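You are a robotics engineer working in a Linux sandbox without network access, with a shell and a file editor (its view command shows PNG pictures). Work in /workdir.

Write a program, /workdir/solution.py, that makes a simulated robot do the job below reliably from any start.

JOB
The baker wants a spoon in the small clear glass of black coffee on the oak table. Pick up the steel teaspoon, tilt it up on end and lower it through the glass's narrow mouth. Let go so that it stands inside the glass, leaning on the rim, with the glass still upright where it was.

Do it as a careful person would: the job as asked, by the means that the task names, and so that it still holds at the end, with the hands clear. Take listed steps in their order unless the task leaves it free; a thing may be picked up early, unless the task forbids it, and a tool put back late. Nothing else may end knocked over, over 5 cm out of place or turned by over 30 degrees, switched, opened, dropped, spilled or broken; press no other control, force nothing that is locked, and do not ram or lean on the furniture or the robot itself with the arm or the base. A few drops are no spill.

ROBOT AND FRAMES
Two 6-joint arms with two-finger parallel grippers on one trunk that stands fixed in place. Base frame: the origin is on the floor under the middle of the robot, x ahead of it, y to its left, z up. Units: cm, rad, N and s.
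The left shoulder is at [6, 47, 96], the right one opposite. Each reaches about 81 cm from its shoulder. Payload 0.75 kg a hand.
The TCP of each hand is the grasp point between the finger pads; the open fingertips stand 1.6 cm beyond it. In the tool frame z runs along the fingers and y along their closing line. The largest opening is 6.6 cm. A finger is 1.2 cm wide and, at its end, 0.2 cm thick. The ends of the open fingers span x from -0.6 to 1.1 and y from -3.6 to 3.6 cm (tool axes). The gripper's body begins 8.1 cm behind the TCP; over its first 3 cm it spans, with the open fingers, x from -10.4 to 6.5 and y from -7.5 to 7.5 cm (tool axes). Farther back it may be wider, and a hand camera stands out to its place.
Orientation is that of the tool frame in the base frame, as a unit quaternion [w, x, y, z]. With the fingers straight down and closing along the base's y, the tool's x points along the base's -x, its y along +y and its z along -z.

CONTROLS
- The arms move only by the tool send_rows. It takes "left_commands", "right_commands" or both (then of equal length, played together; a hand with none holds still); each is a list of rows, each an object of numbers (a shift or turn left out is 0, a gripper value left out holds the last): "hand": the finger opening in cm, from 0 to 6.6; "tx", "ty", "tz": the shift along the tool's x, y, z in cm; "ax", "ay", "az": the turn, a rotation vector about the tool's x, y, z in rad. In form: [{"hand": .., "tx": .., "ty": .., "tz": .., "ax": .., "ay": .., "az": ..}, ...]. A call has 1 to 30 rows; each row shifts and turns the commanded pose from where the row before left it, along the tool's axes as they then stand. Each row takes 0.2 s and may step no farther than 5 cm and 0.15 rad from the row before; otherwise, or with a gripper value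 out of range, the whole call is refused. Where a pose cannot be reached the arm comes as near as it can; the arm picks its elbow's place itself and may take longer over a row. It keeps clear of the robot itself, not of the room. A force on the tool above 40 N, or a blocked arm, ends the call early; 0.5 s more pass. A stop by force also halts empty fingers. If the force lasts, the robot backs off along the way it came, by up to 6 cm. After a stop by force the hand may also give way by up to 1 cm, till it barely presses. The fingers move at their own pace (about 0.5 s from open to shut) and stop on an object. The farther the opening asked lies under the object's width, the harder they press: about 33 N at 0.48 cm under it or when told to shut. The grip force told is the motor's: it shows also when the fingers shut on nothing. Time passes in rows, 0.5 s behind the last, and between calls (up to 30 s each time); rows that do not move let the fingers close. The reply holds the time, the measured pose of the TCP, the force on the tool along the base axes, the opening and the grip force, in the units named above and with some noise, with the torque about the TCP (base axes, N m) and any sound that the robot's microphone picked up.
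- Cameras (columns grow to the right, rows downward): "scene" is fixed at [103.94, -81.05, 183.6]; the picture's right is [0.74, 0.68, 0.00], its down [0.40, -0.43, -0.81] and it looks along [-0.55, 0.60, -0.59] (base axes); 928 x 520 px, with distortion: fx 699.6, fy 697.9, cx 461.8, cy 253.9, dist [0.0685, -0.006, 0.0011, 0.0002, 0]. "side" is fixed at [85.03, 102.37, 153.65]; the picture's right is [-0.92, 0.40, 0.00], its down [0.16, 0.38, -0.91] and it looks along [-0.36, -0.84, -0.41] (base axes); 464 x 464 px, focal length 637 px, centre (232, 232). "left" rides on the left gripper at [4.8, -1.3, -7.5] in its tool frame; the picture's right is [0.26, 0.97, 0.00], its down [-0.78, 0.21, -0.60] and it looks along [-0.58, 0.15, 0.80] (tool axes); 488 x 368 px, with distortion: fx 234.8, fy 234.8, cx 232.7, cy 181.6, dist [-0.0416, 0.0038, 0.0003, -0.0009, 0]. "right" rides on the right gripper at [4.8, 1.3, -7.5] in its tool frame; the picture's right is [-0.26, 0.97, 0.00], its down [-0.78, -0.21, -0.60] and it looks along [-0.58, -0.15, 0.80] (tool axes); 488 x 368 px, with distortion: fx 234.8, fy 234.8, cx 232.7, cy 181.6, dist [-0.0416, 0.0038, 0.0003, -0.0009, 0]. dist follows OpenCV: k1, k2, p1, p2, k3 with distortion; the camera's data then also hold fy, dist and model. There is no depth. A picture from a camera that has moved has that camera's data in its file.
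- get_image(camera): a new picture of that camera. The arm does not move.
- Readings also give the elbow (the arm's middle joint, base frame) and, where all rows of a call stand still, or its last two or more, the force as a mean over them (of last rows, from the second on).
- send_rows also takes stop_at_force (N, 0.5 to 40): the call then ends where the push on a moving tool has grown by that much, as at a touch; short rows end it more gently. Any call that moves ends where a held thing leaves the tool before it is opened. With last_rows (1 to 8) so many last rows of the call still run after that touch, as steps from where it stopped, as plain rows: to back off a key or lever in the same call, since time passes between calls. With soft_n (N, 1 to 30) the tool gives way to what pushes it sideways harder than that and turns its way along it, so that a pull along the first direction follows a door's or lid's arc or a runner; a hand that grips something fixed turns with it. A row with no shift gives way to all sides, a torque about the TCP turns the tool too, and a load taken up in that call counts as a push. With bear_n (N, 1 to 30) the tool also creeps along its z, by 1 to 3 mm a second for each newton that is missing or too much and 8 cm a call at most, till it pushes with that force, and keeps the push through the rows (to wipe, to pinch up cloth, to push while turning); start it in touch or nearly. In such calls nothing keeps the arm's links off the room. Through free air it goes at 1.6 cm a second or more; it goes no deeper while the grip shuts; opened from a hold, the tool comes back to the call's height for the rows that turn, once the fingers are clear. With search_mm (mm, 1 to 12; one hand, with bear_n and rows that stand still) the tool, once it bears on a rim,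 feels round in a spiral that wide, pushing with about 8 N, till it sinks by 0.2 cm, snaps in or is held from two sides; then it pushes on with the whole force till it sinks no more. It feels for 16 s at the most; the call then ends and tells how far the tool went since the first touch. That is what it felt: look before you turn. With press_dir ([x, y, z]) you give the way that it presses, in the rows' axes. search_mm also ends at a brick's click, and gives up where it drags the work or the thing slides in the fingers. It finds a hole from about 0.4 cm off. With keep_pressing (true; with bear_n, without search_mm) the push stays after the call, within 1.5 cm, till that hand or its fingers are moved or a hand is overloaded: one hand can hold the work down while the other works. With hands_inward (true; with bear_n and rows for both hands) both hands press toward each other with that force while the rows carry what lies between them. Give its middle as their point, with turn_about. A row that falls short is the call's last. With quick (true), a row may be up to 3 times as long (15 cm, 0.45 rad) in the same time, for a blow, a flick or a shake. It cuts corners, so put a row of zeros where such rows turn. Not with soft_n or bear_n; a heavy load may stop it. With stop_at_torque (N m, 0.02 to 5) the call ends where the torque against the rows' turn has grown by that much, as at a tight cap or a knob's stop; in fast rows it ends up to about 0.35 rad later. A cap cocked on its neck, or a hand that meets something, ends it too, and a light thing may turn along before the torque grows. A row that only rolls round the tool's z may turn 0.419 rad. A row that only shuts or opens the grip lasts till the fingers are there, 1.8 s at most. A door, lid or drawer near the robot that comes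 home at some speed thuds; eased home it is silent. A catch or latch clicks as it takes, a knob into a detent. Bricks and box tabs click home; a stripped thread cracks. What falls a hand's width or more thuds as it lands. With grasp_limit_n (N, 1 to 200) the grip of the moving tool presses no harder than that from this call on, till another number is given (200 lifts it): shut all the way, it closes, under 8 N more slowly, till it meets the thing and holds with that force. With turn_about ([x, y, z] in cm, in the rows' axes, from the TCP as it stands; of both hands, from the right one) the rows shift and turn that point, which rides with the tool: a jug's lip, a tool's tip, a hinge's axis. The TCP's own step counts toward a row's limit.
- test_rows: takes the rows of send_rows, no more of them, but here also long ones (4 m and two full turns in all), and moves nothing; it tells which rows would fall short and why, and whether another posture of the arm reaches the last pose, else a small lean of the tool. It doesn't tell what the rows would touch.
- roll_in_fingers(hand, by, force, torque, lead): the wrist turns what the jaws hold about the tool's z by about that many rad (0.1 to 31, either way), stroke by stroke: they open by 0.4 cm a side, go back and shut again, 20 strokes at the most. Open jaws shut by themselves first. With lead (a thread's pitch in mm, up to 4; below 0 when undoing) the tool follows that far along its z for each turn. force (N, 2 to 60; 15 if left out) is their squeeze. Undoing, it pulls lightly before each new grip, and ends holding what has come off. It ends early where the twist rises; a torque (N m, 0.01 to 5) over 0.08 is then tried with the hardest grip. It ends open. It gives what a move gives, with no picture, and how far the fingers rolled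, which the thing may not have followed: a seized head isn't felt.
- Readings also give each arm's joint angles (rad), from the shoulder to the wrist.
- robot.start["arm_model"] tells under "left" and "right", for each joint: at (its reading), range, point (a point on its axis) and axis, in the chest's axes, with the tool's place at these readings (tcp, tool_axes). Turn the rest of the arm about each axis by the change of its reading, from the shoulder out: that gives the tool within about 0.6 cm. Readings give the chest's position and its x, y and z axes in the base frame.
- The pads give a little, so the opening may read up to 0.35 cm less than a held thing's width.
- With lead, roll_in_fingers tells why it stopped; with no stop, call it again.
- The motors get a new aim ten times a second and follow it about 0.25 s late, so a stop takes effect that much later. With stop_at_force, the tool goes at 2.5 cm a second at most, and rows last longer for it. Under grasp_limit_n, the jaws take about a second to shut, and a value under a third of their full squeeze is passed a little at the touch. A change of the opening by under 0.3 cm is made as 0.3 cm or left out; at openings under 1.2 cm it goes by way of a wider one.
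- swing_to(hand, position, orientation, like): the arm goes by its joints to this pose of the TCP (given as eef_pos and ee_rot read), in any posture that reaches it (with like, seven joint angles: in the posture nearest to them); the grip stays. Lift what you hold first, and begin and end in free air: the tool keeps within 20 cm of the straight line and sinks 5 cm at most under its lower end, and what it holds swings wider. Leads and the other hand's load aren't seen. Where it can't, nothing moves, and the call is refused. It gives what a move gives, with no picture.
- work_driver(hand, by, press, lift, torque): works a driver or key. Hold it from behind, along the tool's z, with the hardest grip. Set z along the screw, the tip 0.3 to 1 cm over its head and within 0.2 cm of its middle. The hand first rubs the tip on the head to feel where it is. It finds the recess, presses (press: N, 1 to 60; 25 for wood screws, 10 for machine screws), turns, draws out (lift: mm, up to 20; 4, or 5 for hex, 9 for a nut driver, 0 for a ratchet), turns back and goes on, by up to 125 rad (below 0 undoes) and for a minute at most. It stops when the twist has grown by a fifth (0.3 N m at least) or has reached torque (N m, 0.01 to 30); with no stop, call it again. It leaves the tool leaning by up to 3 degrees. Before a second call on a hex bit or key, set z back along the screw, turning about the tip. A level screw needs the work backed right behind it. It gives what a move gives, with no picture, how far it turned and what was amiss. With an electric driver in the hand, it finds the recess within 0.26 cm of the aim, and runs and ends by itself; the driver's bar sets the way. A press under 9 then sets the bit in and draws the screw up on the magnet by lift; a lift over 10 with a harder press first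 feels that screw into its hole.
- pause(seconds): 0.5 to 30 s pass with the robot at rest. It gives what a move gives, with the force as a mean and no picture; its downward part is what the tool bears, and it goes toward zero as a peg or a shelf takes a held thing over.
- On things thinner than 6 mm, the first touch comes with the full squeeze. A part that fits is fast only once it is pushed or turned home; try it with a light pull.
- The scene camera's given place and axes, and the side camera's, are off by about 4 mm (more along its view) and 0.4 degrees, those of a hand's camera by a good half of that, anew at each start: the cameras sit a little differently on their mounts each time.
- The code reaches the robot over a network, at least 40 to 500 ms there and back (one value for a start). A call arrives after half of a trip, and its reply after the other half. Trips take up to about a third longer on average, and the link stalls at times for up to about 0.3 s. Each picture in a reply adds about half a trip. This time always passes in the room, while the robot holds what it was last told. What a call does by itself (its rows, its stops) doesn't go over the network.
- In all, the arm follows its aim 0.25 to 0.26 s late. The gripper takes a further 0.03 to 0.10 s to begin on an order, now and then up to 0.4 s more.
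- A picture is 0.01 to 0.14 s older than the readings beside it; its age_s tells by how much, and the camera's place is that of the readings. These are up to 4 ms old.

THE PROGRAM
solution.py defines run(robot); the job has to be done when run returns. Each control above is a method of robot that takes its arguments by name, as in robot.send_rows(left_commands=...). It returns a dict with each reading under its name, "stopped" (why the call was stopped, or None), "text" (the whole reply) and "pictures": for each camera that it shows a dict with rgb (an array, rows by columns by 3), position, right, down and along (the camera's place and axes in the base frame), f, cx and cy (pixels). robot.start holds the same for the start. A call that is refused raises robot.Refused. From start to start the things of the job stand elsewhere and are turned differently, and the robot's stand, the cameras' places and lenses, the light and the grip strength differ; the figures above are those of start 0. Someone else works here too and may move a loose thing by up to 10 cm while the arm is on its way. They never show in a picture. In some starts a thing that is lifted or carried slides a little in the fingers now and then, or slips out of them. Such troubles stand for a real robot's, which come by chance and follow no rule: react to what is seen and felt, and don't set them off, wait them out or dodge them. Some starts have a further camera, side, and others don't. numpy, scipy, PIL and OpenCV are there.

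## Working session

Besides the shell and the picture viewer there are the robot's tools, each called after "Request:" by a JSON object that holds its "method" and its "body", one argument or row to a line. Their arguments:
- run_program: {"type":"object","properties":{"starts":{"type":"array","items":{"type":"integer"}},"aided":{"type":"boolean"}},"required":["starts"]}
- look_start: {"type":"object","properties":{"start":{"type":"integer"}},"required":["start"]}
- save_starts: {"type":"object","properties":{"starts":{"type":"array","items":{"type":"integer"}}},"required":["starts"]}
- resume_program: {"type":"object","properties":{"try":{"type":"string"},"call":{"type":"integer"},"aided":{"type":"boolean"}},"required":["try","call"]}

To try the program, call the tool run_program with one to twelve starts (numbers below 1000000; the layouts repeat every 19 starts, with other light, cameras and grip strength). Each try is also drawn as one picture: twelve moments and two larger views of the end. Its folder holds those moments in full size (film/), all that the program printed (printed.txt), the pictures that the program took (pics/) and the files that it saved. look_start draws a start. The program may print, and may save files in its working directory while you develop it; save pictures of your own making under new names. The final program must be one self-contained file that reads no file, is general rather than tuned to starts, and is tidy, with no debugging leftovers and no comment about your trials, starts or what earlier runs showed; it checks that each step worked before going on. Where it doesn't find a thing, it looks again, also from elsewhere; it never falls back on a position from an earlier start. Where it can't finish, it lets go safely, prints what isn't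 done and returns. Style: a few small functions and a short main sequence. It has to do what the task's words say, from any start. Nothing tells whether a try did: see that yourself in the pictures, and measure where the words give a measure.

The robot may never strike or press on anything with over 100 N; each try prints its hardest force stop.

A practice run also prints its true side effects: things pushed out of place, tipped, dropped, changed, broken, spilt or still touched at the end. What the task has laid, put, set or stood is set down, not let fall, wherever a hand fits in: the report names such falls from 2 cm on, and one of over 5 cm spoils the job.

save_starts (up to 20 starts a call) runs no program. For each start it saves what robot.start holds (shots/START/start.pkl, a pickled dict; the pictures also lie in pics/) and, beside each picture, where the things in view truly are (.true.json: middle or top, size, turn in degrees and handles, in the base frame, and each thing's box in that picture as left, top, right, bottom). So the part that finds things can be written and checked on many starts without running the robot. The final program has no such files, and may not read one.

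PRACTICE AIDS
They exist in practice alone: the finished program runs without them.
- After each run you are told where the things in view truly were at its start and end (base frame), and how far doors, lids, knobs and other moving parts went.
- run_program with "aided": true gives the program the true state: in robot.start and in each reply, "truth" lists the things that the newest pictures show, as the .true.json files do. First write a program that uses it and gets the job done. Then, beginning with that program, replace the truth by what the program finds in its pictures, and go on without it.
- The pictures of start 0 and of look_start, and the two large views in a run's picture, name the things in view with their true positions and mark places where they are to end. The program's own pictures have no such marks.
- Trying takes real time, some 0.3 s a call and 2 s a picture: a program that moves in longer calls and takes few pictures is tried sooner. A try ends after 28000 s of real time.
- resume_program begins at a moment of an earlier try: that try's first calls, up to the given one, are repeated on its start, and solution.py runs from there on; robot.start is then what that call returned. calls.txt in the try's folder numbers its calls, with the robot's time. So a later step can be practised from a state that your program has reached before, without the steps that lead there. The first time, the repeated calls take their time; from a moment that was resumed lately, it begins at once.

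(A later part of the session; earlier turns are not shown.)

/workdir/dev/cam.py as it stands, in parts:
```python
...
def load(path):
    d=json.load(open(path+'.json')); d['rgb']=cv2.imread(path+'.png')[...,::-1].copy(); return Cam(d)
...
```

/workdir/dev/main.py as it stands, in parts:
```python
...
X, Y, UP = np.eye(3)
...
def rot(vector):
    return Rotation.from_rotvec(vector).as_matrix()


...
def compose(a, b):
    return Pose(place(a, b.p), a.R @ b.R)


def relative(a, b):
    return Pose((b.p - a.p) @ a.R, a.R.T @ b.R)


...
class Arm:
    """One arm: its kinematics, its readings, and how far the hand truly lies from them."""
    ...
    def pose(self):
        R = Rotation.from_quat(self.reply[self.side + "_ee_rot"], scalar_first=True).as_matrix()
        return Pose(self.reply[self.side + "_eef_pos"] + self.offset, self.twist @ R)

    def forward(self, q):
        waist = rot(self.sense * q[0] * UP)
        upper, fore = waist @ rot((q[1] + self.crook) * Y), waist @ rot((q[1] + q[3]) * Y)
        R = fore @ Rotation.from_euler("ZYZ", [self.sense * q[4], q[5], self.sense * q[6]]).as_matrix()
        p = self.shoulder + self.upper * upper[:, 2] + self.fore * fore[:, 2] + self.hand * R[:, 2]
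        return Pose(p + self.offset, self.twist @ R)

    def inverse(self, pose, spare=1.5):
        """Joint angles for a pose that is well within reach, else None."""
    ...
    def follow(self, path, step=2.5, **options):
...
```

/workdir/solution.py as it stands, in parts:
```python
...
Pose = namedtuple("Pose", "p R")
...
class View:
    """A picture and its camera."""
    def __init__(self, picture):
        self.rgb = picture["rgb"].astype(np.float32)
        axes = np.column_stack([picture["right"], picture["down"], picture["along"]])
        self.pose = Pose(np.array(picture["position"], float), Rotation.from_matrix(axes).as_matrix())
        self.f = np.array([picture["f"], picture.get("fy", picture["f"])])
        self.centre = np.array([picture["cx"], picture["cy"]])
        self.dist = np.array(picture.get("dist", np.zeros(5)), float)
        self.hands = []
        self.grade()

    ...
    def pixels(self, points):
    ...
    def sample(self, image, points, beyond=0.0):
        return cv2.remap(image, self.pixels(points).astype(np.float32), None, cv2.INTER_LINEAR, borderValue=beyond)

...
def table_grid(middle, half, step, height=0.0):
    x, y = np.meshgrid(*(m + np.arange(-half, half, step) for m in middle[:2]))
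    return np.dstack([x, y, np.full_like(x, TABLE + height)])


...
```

```bash
cd /workdir; sed -n 360,760p dev/main.py
```

```text
        """Joint angles for a pose that is well within reach, else None."""
        R = self.twist.T @ pose.R
        wrist = pose.p - self.offset - self.hand * R[:, 2] - self.shoulder
        a, b, d = self.upper, self.fore, np.linalg.norm(wrist)
        if not 20 < d < a + b - spare:
            return None
        upper = np.arccos(wrist[2] / d) - np.arccos((a * a + d * d - b * b) / (2 * a * d))
        fore = upper + np.arccos((d * d - a * a - b * b) / (2 * a * b))
        W = (rot(heading(wrist) * UP) @ rot(fore * Y)).T @ R
        q = np.array([self.sense * heading(wrist), upper - self.crook, 0, fore - upper + self.crook,
                      self.sense * heading(W[:, 2]), np.arccos(np.clip(W[2, 2], -1, 1)),
                      self.sense * np.arctan2(W[2, 1], -W[2, 0])])
        room = np.delete(np.minimum(q - self.limits[:, 0], self.limits[:, 1] - q), 2).min()
        return q if room > 0.08 * spare and q[5] > 0.3 else None

    def raised(self, q, by):
        """The posture with the hand so much higher, by the shoulder alone."""
        return q - np.eye(7)[1] * by / np.linalg.norm(self.forward(q).p - self.shoulder)

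    def points(self, pose, gap=None):
        """Points on the hand and on what it holds."""
        parts = hand_shape(self.gap if gap is None else gap) + ([place(self.load, SPOON_POINTS)] if self.load else [])
        return place(pose, np.vstack(parts))

    def send(self, rows, **options):
        for i in range(0, len(rows), 30):
            self.reply = self.robot.send_rows(**{self.side + "_commands": rows[i:i + 30]}, **options)
            note("   ", self.side, self.reply["time_s"], self.pose.p, self.gap, self.reply[self.side + "_ft_force"], self.reply["stopped"] or "")
            if self.reply["stopped"]:
                raise Setback(f"the {self.side} arm was stopped: {self.reply['stopped']}")

    def follow(self, path, step=2.5, **options):
        rows = []
        for a, b in zip([self.pose] + path, path):
            w = turn(a.R, b.R)
            n = int(max(np.linalg.norm(b.p - a.p) / step, np.linalg.norm(w) / 0.12)) + 1
            for i in range(n):
                values = np.r_[(b.p - a.p) @ a.R @ rot(w * i / n), w] / n
                rows.append(dict(zip(("tx", "ty", "tz", "ax", "ay", "az"), values.tolist())))
        self.send(rows, **options)

    def move(self, goal, within=0.25, tries=4, step=2.5):
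        """Go straight to a pose, and correct what the soft joints leave undone."""
        for _ in range(tries):
            if np.linalg.norm(goal.p - self.pose.p) < within and np.linalg.norm(turn(self.pose.R, goal.R)) < 2 * DEG:
                return
            self.follow([goal], step)

    def travel(self, q, glass):
        """Go to a posture by the joints, in an arc that clears the table and the glass."""
        share = np.linspace(0, 1, 17)[1:]
        for arc in range(0, 25, 3):
            path = [self.forward(self.raised(self.q + (q - self.q) * t, arc * min(1, 4 * t, 4 - 4 * t))) for t in share]
            points = np.vstack([self.points(pose) for pose in path[2:-3]])
            if points[:, 2].min() > TABLE + 4 and (glass is None or off_glass(points, glass) > 4):
                break
        note("travel", self.side, q, "arc", arc)
        self.follow(path, 3.5)
        self.move(path[-1], 1.0, 2)

    def lift(self, by):
        self.move(self.forward(self.raised(self.q, by)), 1.0, 2)

    def grip(self, gap, **options):
        self.send([{"hand": gap}], **options)

    def press(self, path, seconds=1.0):
        """Follow a path, or stay, with the fingertips bearing lightly on the table."""
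        self.follow(path or [self.pose] * int(seconds / 0.2), 1.0, bear_n=3, press_dir=(-UP @ self.pose.R).tolist())


# ---------------------------------------------------------------- planning

def astride(spoon, along, lean, tilt=0.0, side=1, skew=0.0):
    """The tool's pose with its fingertips on the table either side of the handle.

    It points toward the bowl by lean and sideways by tilt; side 1 has the camera over the handle's end."""
    level = rot(heading(spoon.R[:, 0]) * UP + skew * UP)
    R = level @ rot(tilt * X) @ rot(-lean * Y) @ np.diag([-side, side, -1])
    p = place(spoon, along * X) - R @ FINGERTIP
    p[2] = TABLE - (np.vstack(hand_shape(LOOSE)[:2]) @ R[2]).min()
    return Pose(p, R)


def fits(arm, pose, glass, spare=1.5):
    """Can the hand come down to this pose?"""
    above = shifted(pose, 3 * UP)
    return (arm.inverse(pose, spare) is not None and arm.inverse(above, spare) is not None
            and off_glass(arm.points(pose, STRADDLE), glass) > spare
            and arm.points(pose, STRADDLE)[40:, 2].min() > TABLE + 2)


def plan_entry(arm, held, glass):
    """The tool's pose with the held spoon standing on the glass's floor, leaning a little away from the hand."""
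    tip, grip = place(held, SPOON_TIP), place(held, SPOON_GRIP)
    options = itertools.product((12, 17, 8, 22, 3), (25, -25, 15, -15, 35, -35))
    plans = []
    for lean, aside in options:
        ahead = rot((heading(glass - arm.shoulder) + aside * DEG) * UP)[:, 0]
        R = triad(-UP - np.tan(lean * DEG) * ahead, ahead) @ triad(tip - grip, UP).T
        pose = Pose(glass + (GLASS_FLOOR + 0.3) * UP - 0.04 * lean * ahead - R @ tip, R)
        low, high = arm.inverse(pose), arm.inverse(shifted(pose, (GLASS_HEIGHT + 1.5) * UP))
        hand = place(pose, np.vstack(hand_shape(STRADDLE)))
        if low is not None and high is not None and hand[:, 2].min() > TABLE + 2.5 and off_glass(hand, glass) > 0.8:
            plans.append((abs(lean - 13) / 5 + abs(aside) / 50 + abs(high[6] - arm.q[6]) / 4 + 0.4 / min(low[5], high[5]), pose))
    return min(plans, key=lambda plan: plan[0])[1] if plans else None


def plan_grasp(arm, spoon, glass, spare=1.5):
    """A level pinch of the handle's edges from which the spoon can be stood in the glass, or None."""
    for skew, lean in itertools.product((0, 9, -9), (12, 7, 17, 2, 22)):
        how = dict(along=GRIP_AT, lean=lean * DEG, skew=skew * DEG)
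        pose = astride(spoon, **how)
        if fits(arm, pose, glass, spare) and plan_entry(arm, relative(pose, spoon), glass):
            return how
    return None


def slide_path(spoon, goal, how):
    """Poses of the spoon and of the tool, which comes upright on the way."""
    for t in np.linspace(0, 1, 7):
        lying = Pose(spoon.p + (goal.p - spoon.p) * t, spoon.R @ rot(turn(spoon.R, goal.R) * t))
        yield lying, astride(lying, **{**how, "lean": how["lean"] * (1 - t), "tilt": how["tilt"] * (1 - t)})


def plan_slide(arm, spoon, glass, free):
    """How to straddle the spoon's neck, and where to slide it so that it can be picked up."""
    angles = np.arange(-40, 41, 5) * DEG
    holds = sorted(itertools.product(angles, angles, (1, -1)), key=lambda h: h[0] ** 2 + 2 * h[1] ** 2 - 0.03 * h[2])
    holds = (dict(along=NECK_AT, lean=lean, tilt=tilt, side=side) for lean, tilt, side in holds)
    holds = list(itertools.islice((how for how in holds if fits(arm, astride(spoon, **how), glass)), 6))
    steps = np.arange(-24, 25, 2.0)
    moves = sorted(block(steps, steps, np.arange(-120, 121, 30)), key=lambda m: np.hypot(m[0], m[1]) + abs(m[2]) / 15)
    for dx, dy, spin in moves if holds else ():
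        goal = Pose(spoon.p + (dx, dy, 0), rot(spin * DEG * UP) @ spoon.R)
        points = place(goal, SPOON_POINTS)
        if free(points) < 4 or off_glass(points, glass) < 7 or not plan_grasp(arm, goal, glass, 3.5):
            continue
        for how in holds:
            path = list(slide_path(spoon, goal, how))
            postures = [arm.inverse(tool, 1.0) for _, tool in path]
            room = [off_glass(place(lying, SPOON_POINTS), glass) for lying, _ in path]
            if (all(q is not None for q in postures) and np.abs(np.diff(postures, axis=0)).max() < 1
                    and min(room) >= min(room[0], 2) and all(off_glass(arm.points(t, LOOSE), glass) > 1.5 for _, t in path)):
                return how, goal
    raise Setback("the spoon lies where no hand can take it")


def plan_watch(arm, glass):
    """A posture from which the hand's camera sees the glass and the air above it."""
    target, sight = glass + 10 * UP, unit(np.array([-0.33, -0.15 * arm.sense * -1, 0.93]))
    for distance, down, aside in itertools.product((30, 34, 38, 44), (36, 30, 24), (0, 15, -15)):
        look = rot((heading(glass - arm.shoulder) + aside * DEG) * UP) @ rot(down * DEG * Y) @ X
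        R = triad(look, -UP) @ triad(sight, X).T
        q = arm.inverse(Pose(target - distance * look - R @ (4.8, 0, -7.5), R))
        if q is not None:
            return q
    return None


# ---------------------------------------------------------------- the job

class Job:
    def __init__(self, robot):
        self.robot = robot
        self.chart = View(robot.start["pictures"]["scene"])
        self.arms = {side: Arm(robot, side) for side in ("left", "right")}
        self.arm, self.watcher = self.arms.values()
        self.glass = None

    def look(self, camera):
        """A new view, tied to the chart; a hand's own view also corrects that hand's pose."""
        view = View(self.robot.get_image(camera=camera)["pictures"][camera])
        if arm := self.arms.get(camera):
            read = Pose(arm.pose.p - arm.offset, arm.twist.T @ arm.pose.R)
            mount = relative(read, view.pose)
            view.pose = compose(arm.pose, mount)
            change = register(view, self.chart)
            if change is not None:
                view = view.moved(change)
                R = view.pose.R @ mount.R.T
                arm.offset, arm.twist = view.pose.p - R @ mount.p - read.p, R @ read.R.T
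        view.hands = [place(arm.pose, piece) for arm in self.arms.values()
                      for piece in hand_shape(arm.gap)[:2 if arm.side == camera else None]]
        return view

    def free(self, points):
        """Least distance of the points from the table's edges."""
        if not hasattr(self, "room"):
            grid = table_grid((55, 0), 55, 0.5)
            bare = cv2.morphologyEx(self.chart.sample(self.chart.wood, grid, 1.0).round().astype(np.uint8), cv2.MORPH_OPEN, np.ones((3, 3)))
            self.room = 0.5 * cv2.distanceTransform(cv2.morphologyEx(bare, cv2.MORPH_CLOSE, np.ones((25, 25))), cv2.DIST_L2, 5)
        cells = np.clip(((points[:, :2] - (0, -55)) / 0.5).astype(int), 0, 219)
        return self.room[cells[:, 1], cells[:, 0]].min()

    def survey(self):
        view = self.look("scene")
        self.glass, score = max(glasses_in(view), key=lambda f: f[1])
        spoon, score2 = max(spoons_in(view), key=lambda f: f[1])
        note("survey", self.glass, round(score, 2), spoon.p, heading(spoon.R[:, 0]) / DEG, round(score2, 2))
        return spoon

    def sight_spoon(self, spoon):
        seen, score = fit_lying_spoon(self.look(self.arm.side), spoon)
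        note("sight", seen.p - spoon.p, turn(spoon.R, seen.R)[2] / DEG, round(score, 2))
        if score < 0.25:
            raise Setback("the spoon is not where it was")
        return seen

    def straddle(self, spoon, how):
        """Bring the fingertips down on the table either side of the handle."""
        arm = self.arm
        note("straddle", how)
        arm.travel(arm.raised(arm.inverse(shifted(astride(spoon, **how), 3 * UP), 0.3), 7), self.glass)
        spoon = self.sight_spoon(spoon)
        arm.grip(4.0)
        arm.move(shifted(astride(spoon, **how), 3 * UP), 0.5, 2)
        spoon = self.sight_spoon(spoon)
        goal = astride(spoon, **how)
        note("goal", goal.p)
        arm.grip(STRADDLE)
        arm.move(shifted(goal, 1.2 * UP), 0.2)
        arm.follow([goal], 0.6)
        arm.press([])
        note("down", arm.pose.p - goal.p, turn(goal.R, arm.pose.R) / DEG)
        return spoon

    def slide_closer(self, spoon):
        arm = self.arm
        how, goal = plan_slide(arm, spoon, self.glass, self.free)
        note("slide to", goal.p, heading(goal.R[:, 0]) / DEG)
        spoon = self.straddle(spoon, how)
        arm.grip(LOOSE)
        arm.press([tool for _, tool in slide_path(spoon, goal, how)][1:])
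        self.look(arm.side)
        arm.grip(STRADDLE)
        arm.lift(10)
        arm.grip(OPEN)
        arm.travel(arm.home, self.glass)

    def pick_up(self, spoon, how):
        arm = self.arm
        spoon = self.straddle(spoon, how)
        arm.grip(0.0)
        if arm.gap < 0.1:
            raise Setback("the fingers missed the handle")
        arm.load = relative(arm.pose, spoon)
        arm.load = shifted(arm.load, -place(arm.load, SPOON_GRIP)[1] * Y)
        self.look(arm.side)
        arm.lift(5)

    def sight_load(self):
        arm = self.arm
        views = [self.look(camera) for camera in (arm.side, self.watcher.side, "scene")]
        was = compose(arm.pose, arm.load)
        spoon, scores = fit(views, "odd", SPOON, was, (.5, .2, .3, .25, .15, .05), (0.8, 0.5, 0.35), SPOON_GRIP, 0.005)
        glass, score = fit_glass(views[1:], self.glass)
        note("load", np.array(scores), "tip", place(spoon, SPOON_TIP), place(spoon, SPOON_TIP) - place(was, SPOON_TIP), turn(was.R, spoon.R) / DEG, "glass", glass - self.glass, round(score, 2))
        note_state(self, views, was, spoon)
        arm.load = relative(arm.pose, spoon)

    def stand_in_glass(self):
        arm = self.arm
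        entry = plan_entry(arm, arm.load, self.glass)
        back = unit((arm.shoulder - self.glass) * (1, 1, 0))
        arm.travel(arm.inverse(shifted(entry, (GLASS_HEIGHT + 1.5) * UP + 7 * back), 0.3) , self.glass)
        self.sight_load()
        entry = plan_entry(arm, arm.load, self.glass)
        arm.move(shifted(entry, (GLASS_HEIGHT + 1.5) * UP))
        self.sight_load()
        entry = plan_entry(arm, arm.load, self.glass)
        note("entry", entry.p)
        for height in (GLASS_HEIGHT + 0.5, 5.5, 2.5, 1.0, 0.0):
            arm.move(shifted(entry, height * UP), 0.3, 3, 1.0)
            if height in (5.5, 0.0):
                self.look(self.watcher.side)
        arm.grip(3.0)
        arm.load = None
        self.look(self.watcher.side)
        arm.follow([shifted(arm.pose, -8 * arm.pose.R[:, 2] + 3 * UP)])
        arm.travel(arm.home, self.glass)
        self.look(self.watcher.side)
        self.look("scene")


def run(robot):
    job = Job(robot)
    spoon = job.survey()
    job.watcher.travel(plan_watch(job.watcher, job.glass), job.glass)
    job.look(job.watcher.side)
    for attempt in range(4):
        try:
            if attempt:
                spoon = job.survey()
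            how = plan_grasp(job.arm, spoon, job.glass)
            if not how:
                job.slide_closer(spoon)
                continue
            job.pick_up(spoon, how)
            job.stand_in_glass()
            return
        except Setback as why:
            print(why)
            job.arm.load = None
            job.arm.grip(STRADDLE)
            job.arm.lift(8)
            job.arm.grip(OPEN)
            job.arm.travel(job.arm.home, job.glass)
```

```bash
cd /workdir; ls runs/006_start0 runs/006_start0/pics; cat dev/mont.py; cat runs/006_start2/printed.txt | cut -c1-190 | tail -n 62
```

```text
runs/006_start0:
calls.txt
film
film.png
pics
pics.pkl
printed.txt
solution.py
states.pkl

runs/006_start0/pics:
000_left.json
000_left.png
000_right.json
000_right.png
000_scene.json
000_scene.png
000_side.json
000_side.png
001_scene.json
001_scene.png
004_right.json
004_right.png
008_left.json
008_left.png
013_left.json
013_left.png
021_left.json
021_left.png
032_scene.json
032_scene.png
036_left.json
036_left.png
041_left.json
041_left.png
050_left.json
050_left.png
058_left.json
058_left.png
059_right.json
059_right.png
060_scene.json
060_scene.png
064_left.json
064_left.png
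065_right.json
065_right.png
066_scene.json
066_scene.png
074_right.json
074_right.png
085_right.json
085_right.png
087_right.json
087_right.png
093_right.json
093_right.png
094_scene.json
094_scene.png
import sys
from PIL import Image,ImageDraw
cols=int(sys.argv[1]); sc=float(sys.argv[2]); fs=sys.argv[3:]
ims=[Image.open(f).convert('RGB') for f in fs]
w=int(max(i.width for i in ims)*sc); h=int(max(i.height for i in ims)*sc)
im=Image.new('RGB',(w*cols,h*((len(fs)+cols-1)//cols)))
for i,(f,m) in enumerate(zip(fs,ims)):
    m=m.resize((int(m.width*sc),int(m.height*sc)),Image.LANCZOS); ImageDraw.Draw(m).text((3,3),f[-24:],fill='cyan'); im.paste(m,((i%cols)*w,(i//cols)*h))
im.save('/tmp/a.png')
    left 54.2 [53.36 19.23 99.91] 6.6 [25.5, -16.7, 7.9] 
    left 55.2 [ 52.61  19.6  101.6 ] 6.6 [28.0, -17.1, 8.5] 
register 296 0.2 [-0.41  0.2  -0.11] [-1.55 -0.93 -1.46]
sight [-0.16  0.33  0.  ] -1.34 0.36
    left 57.0 [ 52.31  19.67 101.31] 4.0 [23.2, -15.0, 6.3] 
    left 58.2 [52.99 19.79 96.85] 4.0 [-25.1, 15.3, -7.3] 
    left 59.2 [52.96 19.8  94.82] 4.0 [-21.9, 14.2, -5.8] 
register 103 0.19 [0.08 0.09 0.19] [-0.02  0.06  0.28]
sight [0.02 0.02 0.  ] 0.66 0.36
goal [52.76 19.6  91.72]
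    left 60.6 [52.96 19.83 94.83] 2.0 [-11.2, 7.4, -1.8] 
    left 61.4 [53.03 19.85 92.61] 2.0 [11.1, -6.9, 3.9] 
    left 62.2 [52.76 19.58 91.85] 2.0 [19.7, -12.0, 2.5] 
    left 63.0 [52.63 19.63 91.76] 2.0 [12.8, -7.6, -5.0] 
    left 63.8 [52.6  19.59 92.97] 2.0 [17.3, -11.1, -1.3] 
    left 65.0 [52.74 19.5  92.39] 2.0 [8.9, -7.1, -1.3] 
    left 66.6 [52.79 19.53 91.58] 2.0 [23.0, -15.0, 7.2] 
down [ 0.03 -0.07 -0.14] [0.1  0.91 0.14]
    left 67.5 [52.77 19.52 91.59] 0.65 [3.2, -4.1, -0.8] 
register 33 0.2 [-0.11 -0.17  0.02] [ 0.6  -0.49  0.08]
    left 69.3 [52.7 19.2 95.7] 0.65 [25.6, -16.3, 3.2] 
    left 70.1 [52.66 19.17 96.57] 0.65 [7.2, -4.8, -6.1] 
travel left [0.59 0.41 0.   1.32 1.17 0.37 1.82] arc 3
    left 74.5 [ 55.89   5.5  110.6 ] 0.65 [17.5, -9.8, -1.4] 
   TRUTH teaspoon [56.9, 5.7, 108.3] 113.0 82 [[57.0, 5.4, 110.2]] [101.2, 115.4]
register 19 0.11 [ 0.26 -0.2   0.23] [-0.22 -2.04 -0.61]
register 286 0.15 [ 0.03 -0.03 -0.01] [ 0.01 -0.    0.07]
   TRUTH teaspoon [56.8, 5.7, 108.3] 113.0 82 [[57.0, 5.4, 110.3]] [101.3, 115.4]
load [0.59 0.13] tip [ 55.85   7.6  101.13] [0.5  1.33 0.07] [-18.01  -3.33  -7.  ] glass [-0.04  0.05  0.  ] 0.54
    left 77.1 [ 61.84   1.31 113.01] 0.65 [-21.7, 13.6, -6.1] 
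    left 78.1 [ 62.74   0.76 110.47] 0.65 [-24.4, 14.6, -5.2] 
    left 78.9 [ 62.55   0.66 109.39] 0.65 [15.6, -8.8, 3.6] 
    left 79.7 [ 62.45   0.59 109.1 ] 0.65 [13.6, -7.2, -2.2] 
   TRUTH teaspoon [62.9, 0.8, 106.5] 146.0 78 [[63.3, 0.5, 108.4]] [99.5, 113.5]
register 272 0.14 [-0.04  0.01 -0.01] [ 0.01 -0.03 -0.04]
   TRUTH teaspoon [62.9, 0.8, 106.6] 146.0 78 [[63.3, 0.5, 108.5]] [99.6, 113.6]
load [0.5  0.15 0.15] tip [61.93  1.67 99.35] [ 0.62 -0.69 -0.28] [-17.54   4.31   1.85] glass [-0.03  0.05  0.  ] 0.54
entry [ 61.82   1.34 100.78]
    left 81.7 [ 61.77   1.01 109.43] 0.65 [25.3, -15.2, 1.9] 
    left 82.5 [ 61.67   1.13 109.9 ] 0.65 [22.0, -14.0, -0.1] 
    left 83.9 [ 61.88   1.62 106.89] 0.65 [19.5, -11.7, -0.8] 
    left 84.8 [ 61.96   1.7  106.76] 0.65 [17.0, -9.2, 0.5] 
    left 85.6 [ 61.75   1.48 106.54] 0.65 [0.7, 0.4, -2.1] 
   TRUTH teaspoon [62.4, 1.7, 104.1] 147.0 79 [[62.8, 1.5, 106.0]] [97.1, 111.1]
register 205 0.17 [-0.   -0.04  0.  ] [0.03 0.02 0.01]
    left 87.7 [ 61.7    1.34 105.54] 0.65 [1.7, -0.2, 4.3] 
    left 88.9 [ 61.85   1.31 103.1 ] 0.65 [1.9, -1.1, 5.3] 
    left 90.0 [ 61.97   1.41 101.91] 0.65 [-0.1, -2.3, 3.9] 
    left 91.0 [ 61.98   1.48 100.76] 0.65 [2.1, -0.8, 5.4] 
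   TRUTH teaspoon [62.8, 1.6, 98.5] 150.0 80 [[63.1, 1.4, 100.4]] [91.5, 105.6]
register 81 0.2 [0.17 0.05 0.08] [-0.04  0.41 -0.09]
    left 92.3 [ 62.06   1.56 100.56] 3.05 [-1.8, 2.4, 4.4] 
   TRUTH teaspoon [62.3, 1.3, 96.4] 137.0 61 [[63.0, 0.6, 98.1]] [90.0, 102.9]
register 80 0.29 [ 0.01 -0.01  0.09] [-0.07  0.05 -0.01]
    left 94.1 [ 57.71   7.36 103.41] 3.05 [15.2, -10.9, -2.9] 
travel left [1.04 0.24 0.   0.87 0.   2.05 1.04] arc 0
    left 100.7 [ 25.22  13.44 116.26] 3.05 [0.9, -1.2, -7.1] 
    left 101.6 [ 25.57  14.04 118.54] 3.05 [-9.8, 14.5, -16.8] 
    left 102.4 [ 26.09  13.52 117.48] 3.05 [-2.9, 3.8, -0.4] 
   TRUTH teaspoon [62.4, 1.4, 96.4] 139.0 61 [[63.1, 0.8, 98.1]] [90.0, 102.9]
   TRUTH coffee glass [61.2, 2.3, 94.3] -86.0 0  [90.0, 98.5]
register 294 0.12 [-0.18  0.02 -0.14] [ 0.03 -0.47  0.07]
```

```bash
cd /workdir/runs/006_start0/pics; python /workdir/dev/mont.py 3 1.0 058_left.png 059_right.png 064_left.png 065_right.png 074_right.png 093_right.png
```

```text
(no output)
```

View /tmp/a.png

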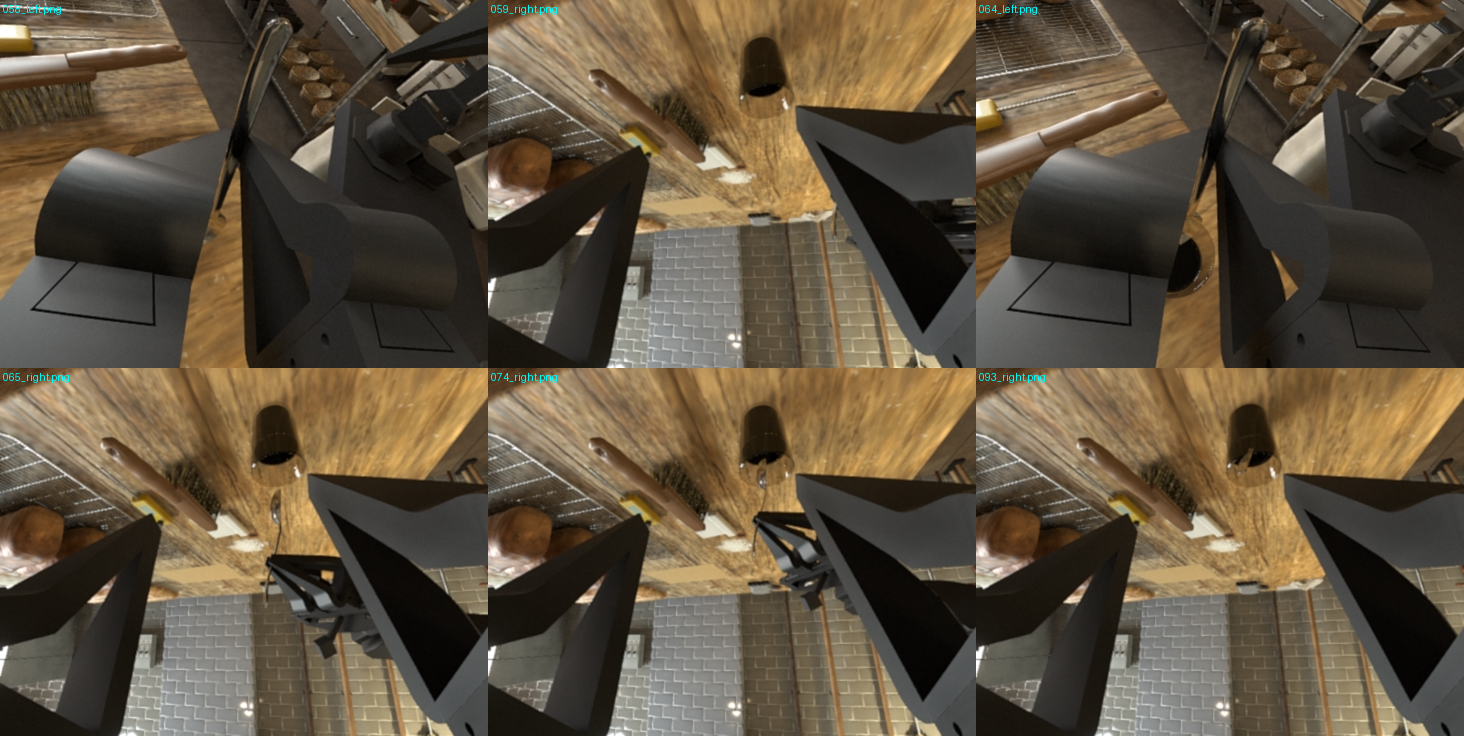

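```bash
cd /workdir; cat > dev/t5.py <<'E'
import pickle,sys,numpy as np,cv2
from PIL import Image
sys.path.insert(0,'/workdir')
import solution as S
tiles=[]
for run in ('006_start0','006_start2'):
    P=pickle.load(open(f'runs/{run}/pics.pkl','rb')); St=pickle.load(open(f'runs/{run}/states.pkl','rb'))
    kinds=[(p['rgb'].shape[1], np.round(p['position'],0).tolist()) for p in P]
    st=St[-1]; ns=[v['n'] for v in st['views']]
    last_r=len(P)-2; last_s=len(P)-1
    for n,b,v in ((ns[1],2,st['views'][1]),(ns[2],1,st['views'][2]),(last_r,2,st['views'][1]),(last_s,1,st['views'][2])):
        V=S.View(P[n]); V.pose=S.Pose(*v['pose'])
        c=V.pixels(st['glass']+(0,0,11)).astype(int)
        a=P[n]['rgb'].astype(np.float32); B=P[b]['rgb'].astype(np.float32)
        d=np.abs(np.log((cv2.GaussianBlur(a,(0,0),.6)+10)/(cv2.GaussianBlur(B,(0,0),.6)+10))).max(2)
        cut=lambda im: cv2.resize(cv2.getRectSubPix(im,(90,150),tuple(map(float,c))),None,fx=2.2,fy=2.2,interpolation=cv2.INTER_CUBIC)
        tiles.append(np.vstack([cut(a),np.dstack([cut(d*500)]*3)]))
Image.fromarray(np.clip(np.hstack(tiles),0,255).astype(np.uint8)).save('/tmp/a.png')
E
python dev/t5.py
```

```text
(no output)
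```

View /tmp/a.png

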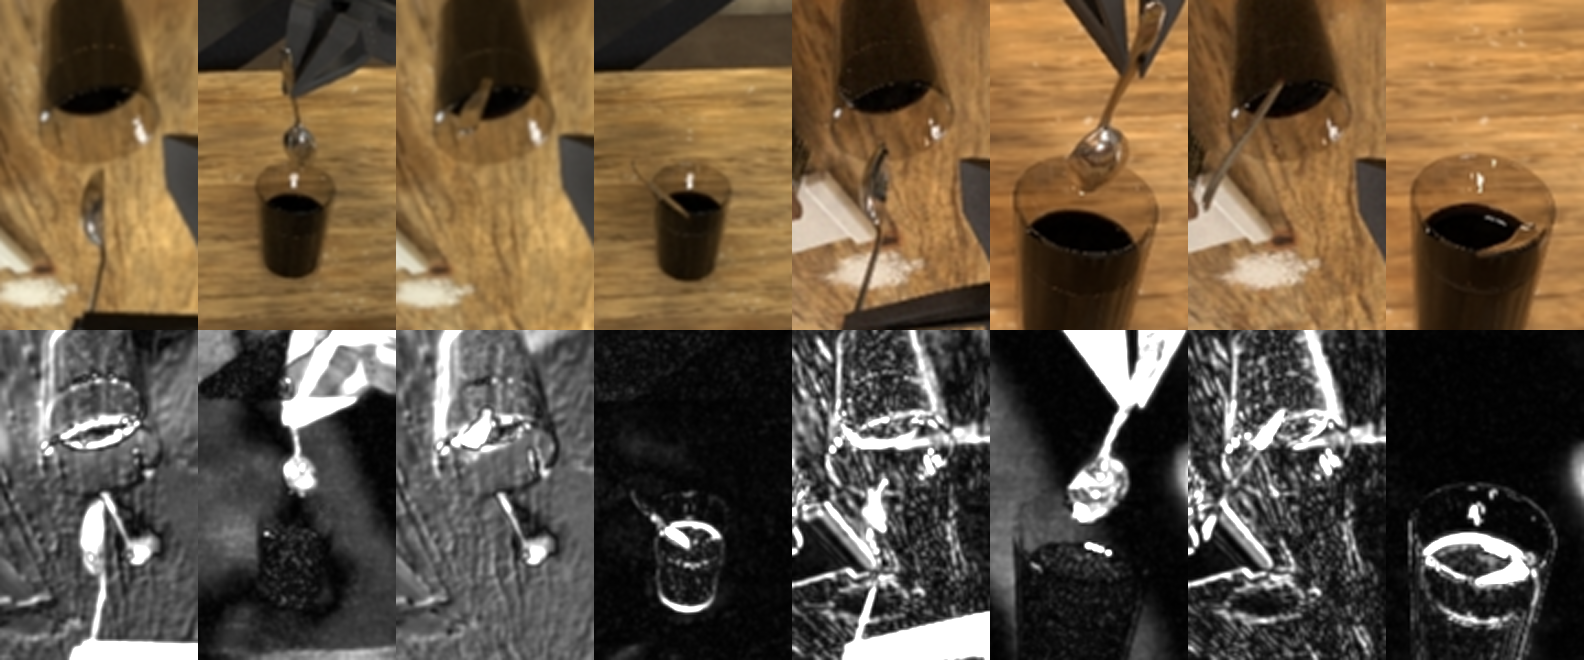

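```bash
cd /workdir; cat > dev/t6.py <<'E'
import pickle,sys,numpy as np,cv2
np.set_printoptions(precision=3,suppress=True)
for run in ('006_start0','006_start2'):
    P=pickle.load(open(f'runs/{run}/pics.pkl','rb'))
    R=[p for p in P if p['rgb'].shape[1]==488 and p['position'][1]<-10]
    g=lambda p: cv2.cvtColor(p['rgb'],cv2.COLOR_RGB2GRAY).astype(np.float32)[0:110,60:430]
    for p in R: print(run,np.array(p['position']),np.array(p['along']),p.get('age_s'),np.array(cv2.phaseCorrelate(g(R[1]),g(p))[0]), p['rgb'].mean().round(1), p['rgb'][:40,300:400].mean().round(1))
print(P[0].keys())
E
python dev/t6.py; cat shots/0/pics/000_scene.true.json | head -c 1500
```

```text
006_start0 [ 31.16 -18.92 117.12] [ 0.829  0.463 -0.313] 0.031 [1.459 0.571] 109.3 116.8
006_start0 [ 31.27 -18.65 117.02] [ 0.829  0.465 -0.31 ] 0.051 [0.5 0. ] 89.0 103.4
006_start0 [ 31.27 -18.65 117.01] [ 0.829  0.465 -0.31 ] 0.031 [0.521 0.062] 89.2 111.1
006_start0 [ 31.28 -18.64 117.  ] [ 0.829  0.465 -0.31 ] 0.03 [0.59  0.167] 87.5 106.6
006_start0 [ 31.28 -18.64 116.99] [ 0.829  0.465 -0.31 ] 0.032 [0.525 0.204] 81.8 96.2
006_start0 [ 31.28 -18.64 116.99] [ 0.829  0.465 -0.311] 0.039 [0.525 0.262] 85.7 99.8
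006_start0 [ 31.29 -18.63 116.98] [ 0.829  0.465 -0.311] 0.043 [0.496 0.358] 89.2 95.0
006_start2 [ 42.79 -12.94 117.21] [ 0.865  0.392 -0.315] 0.03 [-1.362  1.564] 86.8 111.6
006_start2 [ 42.88 -13.09 117.33] [ 0.867  0.39  -0.31 ] 0.038 [0.5 0. ] 92.3 109.2
006_start2 [ 42.88 -13.09 117.33] [ 0.867  0.39  -0.31 ] 0.024 [ 0.544 -0.072] 86.2 104.8
006_start2 [ 42.88 -13.1  117.34] [ 0.867  0.39  -0.31 ] 0.019 [ 0.571 -0.077] 81.4 97.7
006_start2 [ 42.87 -13.1  117.34] [ 0.867  0.39  -0.31 ] 0.048 [ 0.495 -0.09 ] 77.0 87.1
006_start2 [ 42.87 -13.1  117.34] [ 0.867  0.39  -0.31 ] 0.047 [ 0.47  -0.052] 81.9 90.8
006_start2 [ 42.87 -13.1  117.35] [ 0.867  0.39  -0.31 ] 0.021 [ 0.662 -0.082] 87.4 111.7
dict_keys(['position', 'right', 'down', 'along', 'f', 'cx', 'cy', 'fy', 'dist', 'model', 'age_s', 'rgb'])
{"time_s": 0.0, "things": [{"name": "teaspoon", "centre": [63.4, 13.6, 90.7], "size": [14.0, 2.9, 1.4], "yaw": 57.0, "tilt": 0, "foot_top_z": [90.0, 91.4], "handles": [[62.3, 11.9, 90.7]], "box": [609, 337, 678, 358]}, {"name": "coffee glass", "centre": [48.9, -2.6, 94.3], "size": [6.6, 6.4, 8.5], "yaw": 52.0, "tilt": 0, "foot_top_z": [90.0, 98.5], "box": [513, 313, 550, 368]}]}
```

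```bash
cd /workdir; cat > dev/t7.py <<'E'
import pickle,sys,numpy as np,cv2
from PIL import Image
sys.path.insert(0,'/workdir')
import solution as S
tiles=[]
for s in range(20):
    st=pickle.load(open(f'shots/{s}/start.pkl','rb'))
    V=S.View(st['pictures']['scene'])
    grid=S.table_grid((55,0),55,0.4)
    im=V.sample(V.rgb,grid).astype(np.uint8).copy()
    red,_,blue=cv2.split(cv2.GaussianBlur(V.rgb,(0,0),1))
    bare=cv2.morphologyEx((V.sample(V.wood,grid)>0.99).astype(np.uint8),cv2.MORPH_OPEN,np.ones((9,9)))
    c=max(cv2.findContours(bare,cv2.RETR_EXTERNAL,cv2.CHAIN_APPROX_SIMPLE)[0],key=cv2.contourArea)
    cv2.polylines(im,[cv2.convexHull(c)],True,(0,255,255),1)
    cv2.putText(im,str(s),(3,20),0,0.7,(255,255,255))
    tiles.append(im)
Image.fromarray(np.vstack([np.hstack(tiles[i:i+5]) for i in range(0,20,5)])).save('/tmp/a.png')
E
python dev/t7.py
```

```text
(no output)
```

View /tmp/a.png

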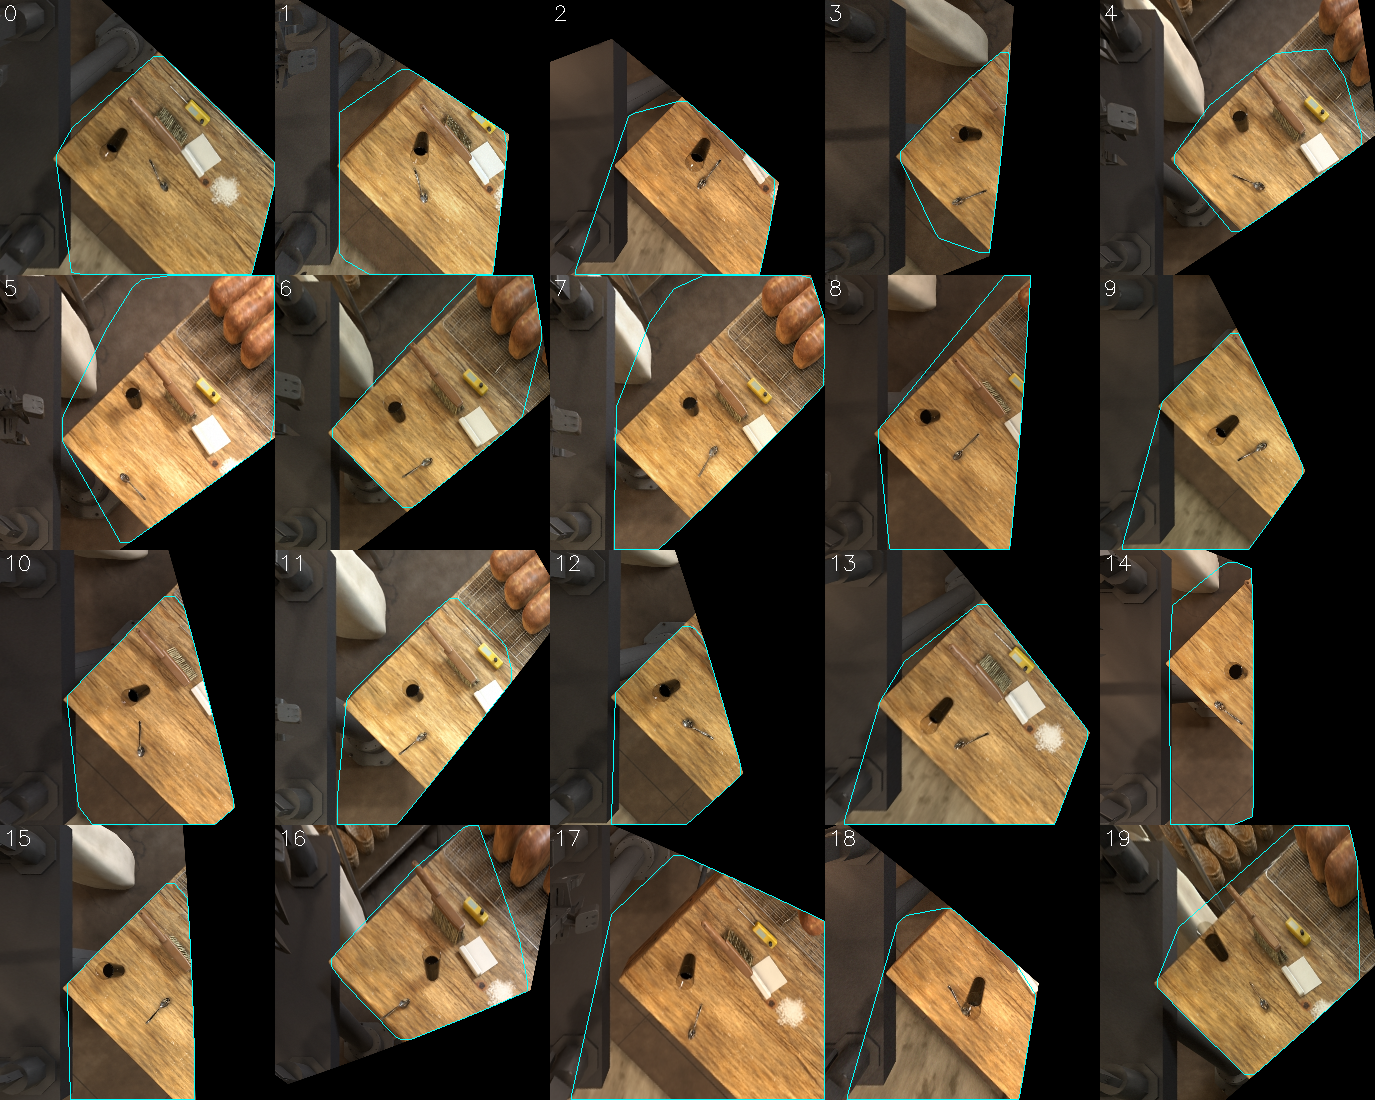

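```bash
cd /workdir; cat > dev/t7.py <<'E'
import pickle,sys,numpy as np,cv2
from PIL import Image
sys.path.insert(0,'/workdir')
import solution as S
tiles=[]
for s in range(20):
    st=pickle.load(open(f'shots/{s}/start.pkl','rb'))
    V=S.View(st['pictures']['scene'])
    grid=S.table_grid((55,0),55,0.4)
    red,_,blue=cv2.split(cv2.GaussianBlur(V.rgb,(0,0),1))
    w=red-blue
    wood=((w>0.25*red)&(w>0.45*np.percentile(w,95))).astype(np.float32)
    im=V.sample(V.rgb*(0.45+0.55*wood[...,None]),grid).astype(np.uint8).copy()
    bare=cv2.morphologyEx((V.sample(wood,grid)>0.99).astype(np.uint8),cv2.MORPH_OPEN,np.ones((9,9)))
    c=max(cv2.findContours(bare,cv2.RETR_EXTERNAL,cv2.CHAIN_APPROX_SIMPLE)[0],key=cv2.contourArea)
    cv2.polylines(im,[cv2.convexHull(c)],True,(0,255,255),1)
    cv2.putText(im,str(s),(3,20),0,0.7,(255,255,255))
    tiles.append(im[40:240,30:250])
Image.fromarray(np.vstack([np.hstack(tiles[i:i+5]) for i in range(0,20,5)])).save('/tmp/a.png')
E
python dev/t7.py
```

```text
(no output)
```

View /tmp/a.png

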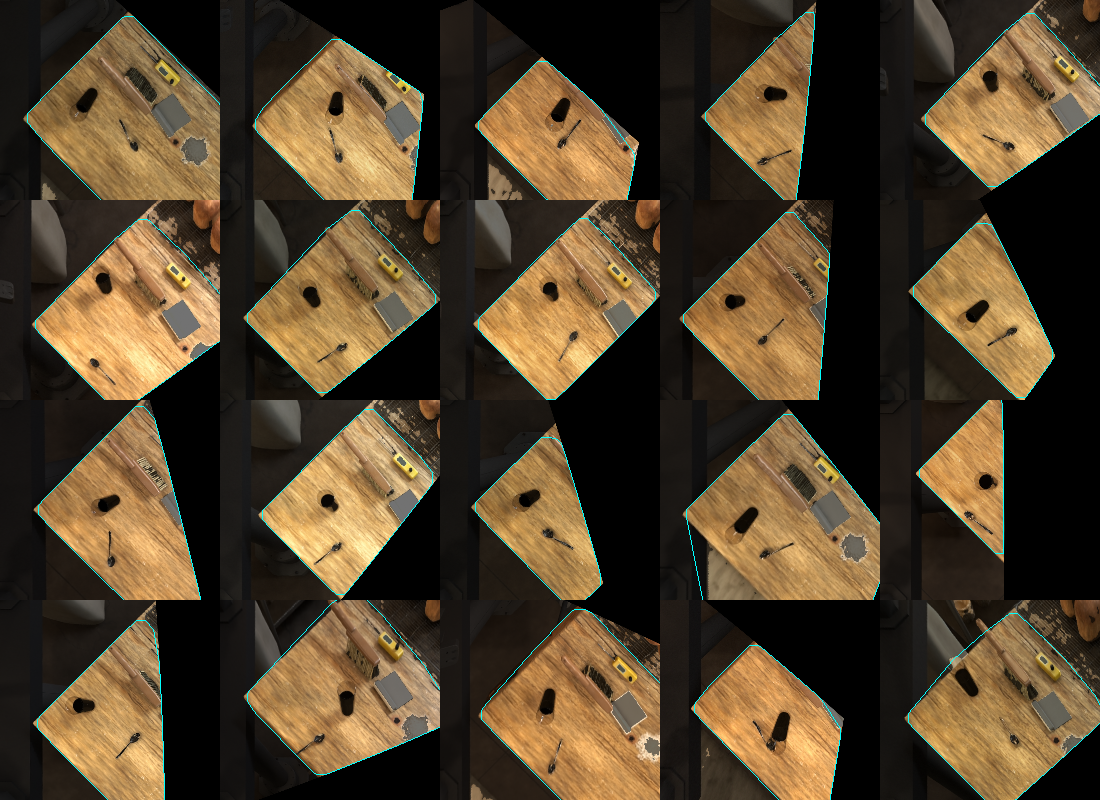

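```bash
cd /workdir; cp dev/main.py dev/main_v1.py; cat > dev/fric.py <<'E'

def note(*a): pass
def run(robot):
    import pickle
    arm = Arm(robot, "left"); log = []
    cmd = [Pose(arm.pose.p.copy(), arm.pose.R.copy())]
    def go(goal, step=2.5):
        a = arm.pose
        cmd[0] = compose(cmd[0], relative(a, goal))
        arm.follow([goal], step)
        rec()
    def rec():
        r = arm.reply
        log.append((arm.inverse(cmd[0], -50), arm.q, r["left_ft_force"], r["left_wrist_torque"], cmd[0].p, arm.pose.p))
    rec()
    q0 = arm.inverse(Pose(np.array([50., 22, 108]), rot(-0.6*UP) @ rot(-0.3*Y) @ np.diag([-1., 1, -1])))
    g = arm.forward(q0); go(g); go(g); go(g)
    rng = np.random.default_rng(0)
    for k in range(36):
        dq = rng.normal(size=7) * rng.choice([0.01, 0.03, 0.08]); dq[2] = 0
        go(arm.forward(q0 + dq))
        if k % 6 == 5:
            arm.reply = robot.pause(seconds=2); rec()
    pickle.dump(log, open("log.pkl", "wb"))
E
cat dev/main.py dev/fric.py > solution.py; head -c 600 runs/006_start0/calls.txt
```

```text
1 0.2 s get_image
2 5.2 s send_rows
3 5.4 s get_image
4 13.7 s send_rows
5 14.8 s send_rows
6 14.9 s get_image
7 16.5 s send_rows
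8 18.0 s send_rows
9 18.9 s send_rows
10 19.1 s get_image
11 20.6 s send_rows
12 21.5 s send_rows
13 22.6 s send_rows
14 24.3 s send_rows
15 25.5 s send_rows
16 28.5 s send_rows
17 28.7 s get_image
18 29.9 s send_rows
19 31.6 s send_rows
20 32.9 s send_rows
21 34.0 s send_rows
22 40.7 s send_rows
23 41.8 s send_rows
24 42.7 s send_rows
25 43.5 s send_rows
26 43.7 s get_image
27 48.8 s send_rows
28 49.8 s send_rows
29 49.9 s get_image
30 51.7 s send_rows
31 53.2 s se
```

Request:
{"method": "run_program", "body": {
  "starts": [0,2,6],
  "aided": true
}}

```text
start 0: the program ran to its end; ended at 69 s after 45 calls; force stops 0; side effects: none; picture: runs/007_start0/film.png
truly, at the start (base frame, cm): teaspoon middle [63.4, 13.6, 90.7], turned 57.0 degrees; coffee glass middle [48.9, -2.6, 94.3], turned 52.0 degrees
truly, at the end (base frame, cm): teaspoon middle [63.4, 13.6, 90.7], turned 57.0 degrees; coffee glass middle [48.9, -2.6, 94.3], turned 52.0 degrees; flour brush middle [64.4, -10.6, 93.9], turned 50.0 degrees; white dough scraper middle [80.4, 5.8, 90.8], turned 55.0 degrees
truly, parts that move: probe thermometer button slides from 0 (shut) to 4 (open) mm: -0 at the start, -0 to -0 on the way, -0 at the end

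start 2: the program ran to its end; ended at 64 s after 45 calls; force stops 0; side effects: none; picture: runs/007_start2/film.png
truly, at the start (base frame, cm): teaspoon middle [63.3, 13.9, 90.7], turned 129.0 degrees; coffee glass middle [61.2, 2.2, 94.3], turned -87.0 degrees
truly, at the end (base frame, cm): teaspoon middle [63.3, 13.9, 90.7], turned 129.0 degrees; coffee glass middle [61.2, 2.2, 94.3], turned -87.0 degrees; flour brush middle [67.9, -7.1, 93.9], turned 50.0 degrees; white dough scraper middle [83.9, 9.3, 90.8], turned 55.0 degrees
truly, parts that move: probe thermometer button slides from 0 (shut) to 4 (open) mm: -0 at the start, -0 to -0 on the way, -0 at the end

start 6: the program ran to its end; ended at 65 s after 45 calls; force stops 0; side effects: none; picture: runs/007_start6/film.png
truly, at the start (base frame, cm): teaspoon middle [56.3, 22.1, 90.7], turned -30.0 degrees; coffee glass middle [49.4, 1.7, 94.3], turned 97.0 degrees
truly, at the end (base frame, cm): teaspoon middle [56.3, 22.1, 90.7], turned -30.0 degrees; coffee glass middle [49.4, 1.7, 94.3], turned 97.0 degrees; flour brush middle [64.4, -10.6, 93.9], turned 50.0 degrees; white dough scraper middle [80.4, 5.8, 90.8], turned 55.0 degrees
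truly, parts that move: probe thermometer button slides from 0 (shut) to 4 (open) mm: -0 at the start, -0 to -0 on the way, -0 at the end
```

```bash
cd /workdir; cat > dev/t8.py <<'E'
import pickle,numpy as np
import matplotlib; matplotlib.use('Agg')
import matplotlib.pyplot as plt
fig,ax=plt.subplots(3,6,figsize=(16,7.5))
for r,s in enumerate((0,2,6)):
    L=pickle.load(open(f'runs/007_start{s}/log.pkl','rb'))
    c=np.array([l[0] for l in L]); q=np.array([l[1] for l in L])
    e=(c-q)[2:]; dq=np.diff(q,axis=0)[1:]; dc=np.diff(c,axis=0)[1:]
    for k,j in enumerate((0,1,3,4,5,6)):
        ax[r,k].scatter(dq[:,j],e[:,j],c=np.abs(dc[:,j])<1e-6,s=10,cmap='bwr'); ax[r,k].set_title(f's{s} j{j}'); ax[r,k].grid()
plt.tight_layout(); plt.savefig('/tmp/a.png',dpi=90)
E
python dev/t8.py
```

```text
Traceback (most recent call last):
  File "/workdir/dev/t8.py", line 2, in <module>
    import matplotlib; matplotlib.use('Agg')
    ^^^^^^^^^^^^^^^^^
ModuleNotFoundError: No module named 'matplotlib'
```

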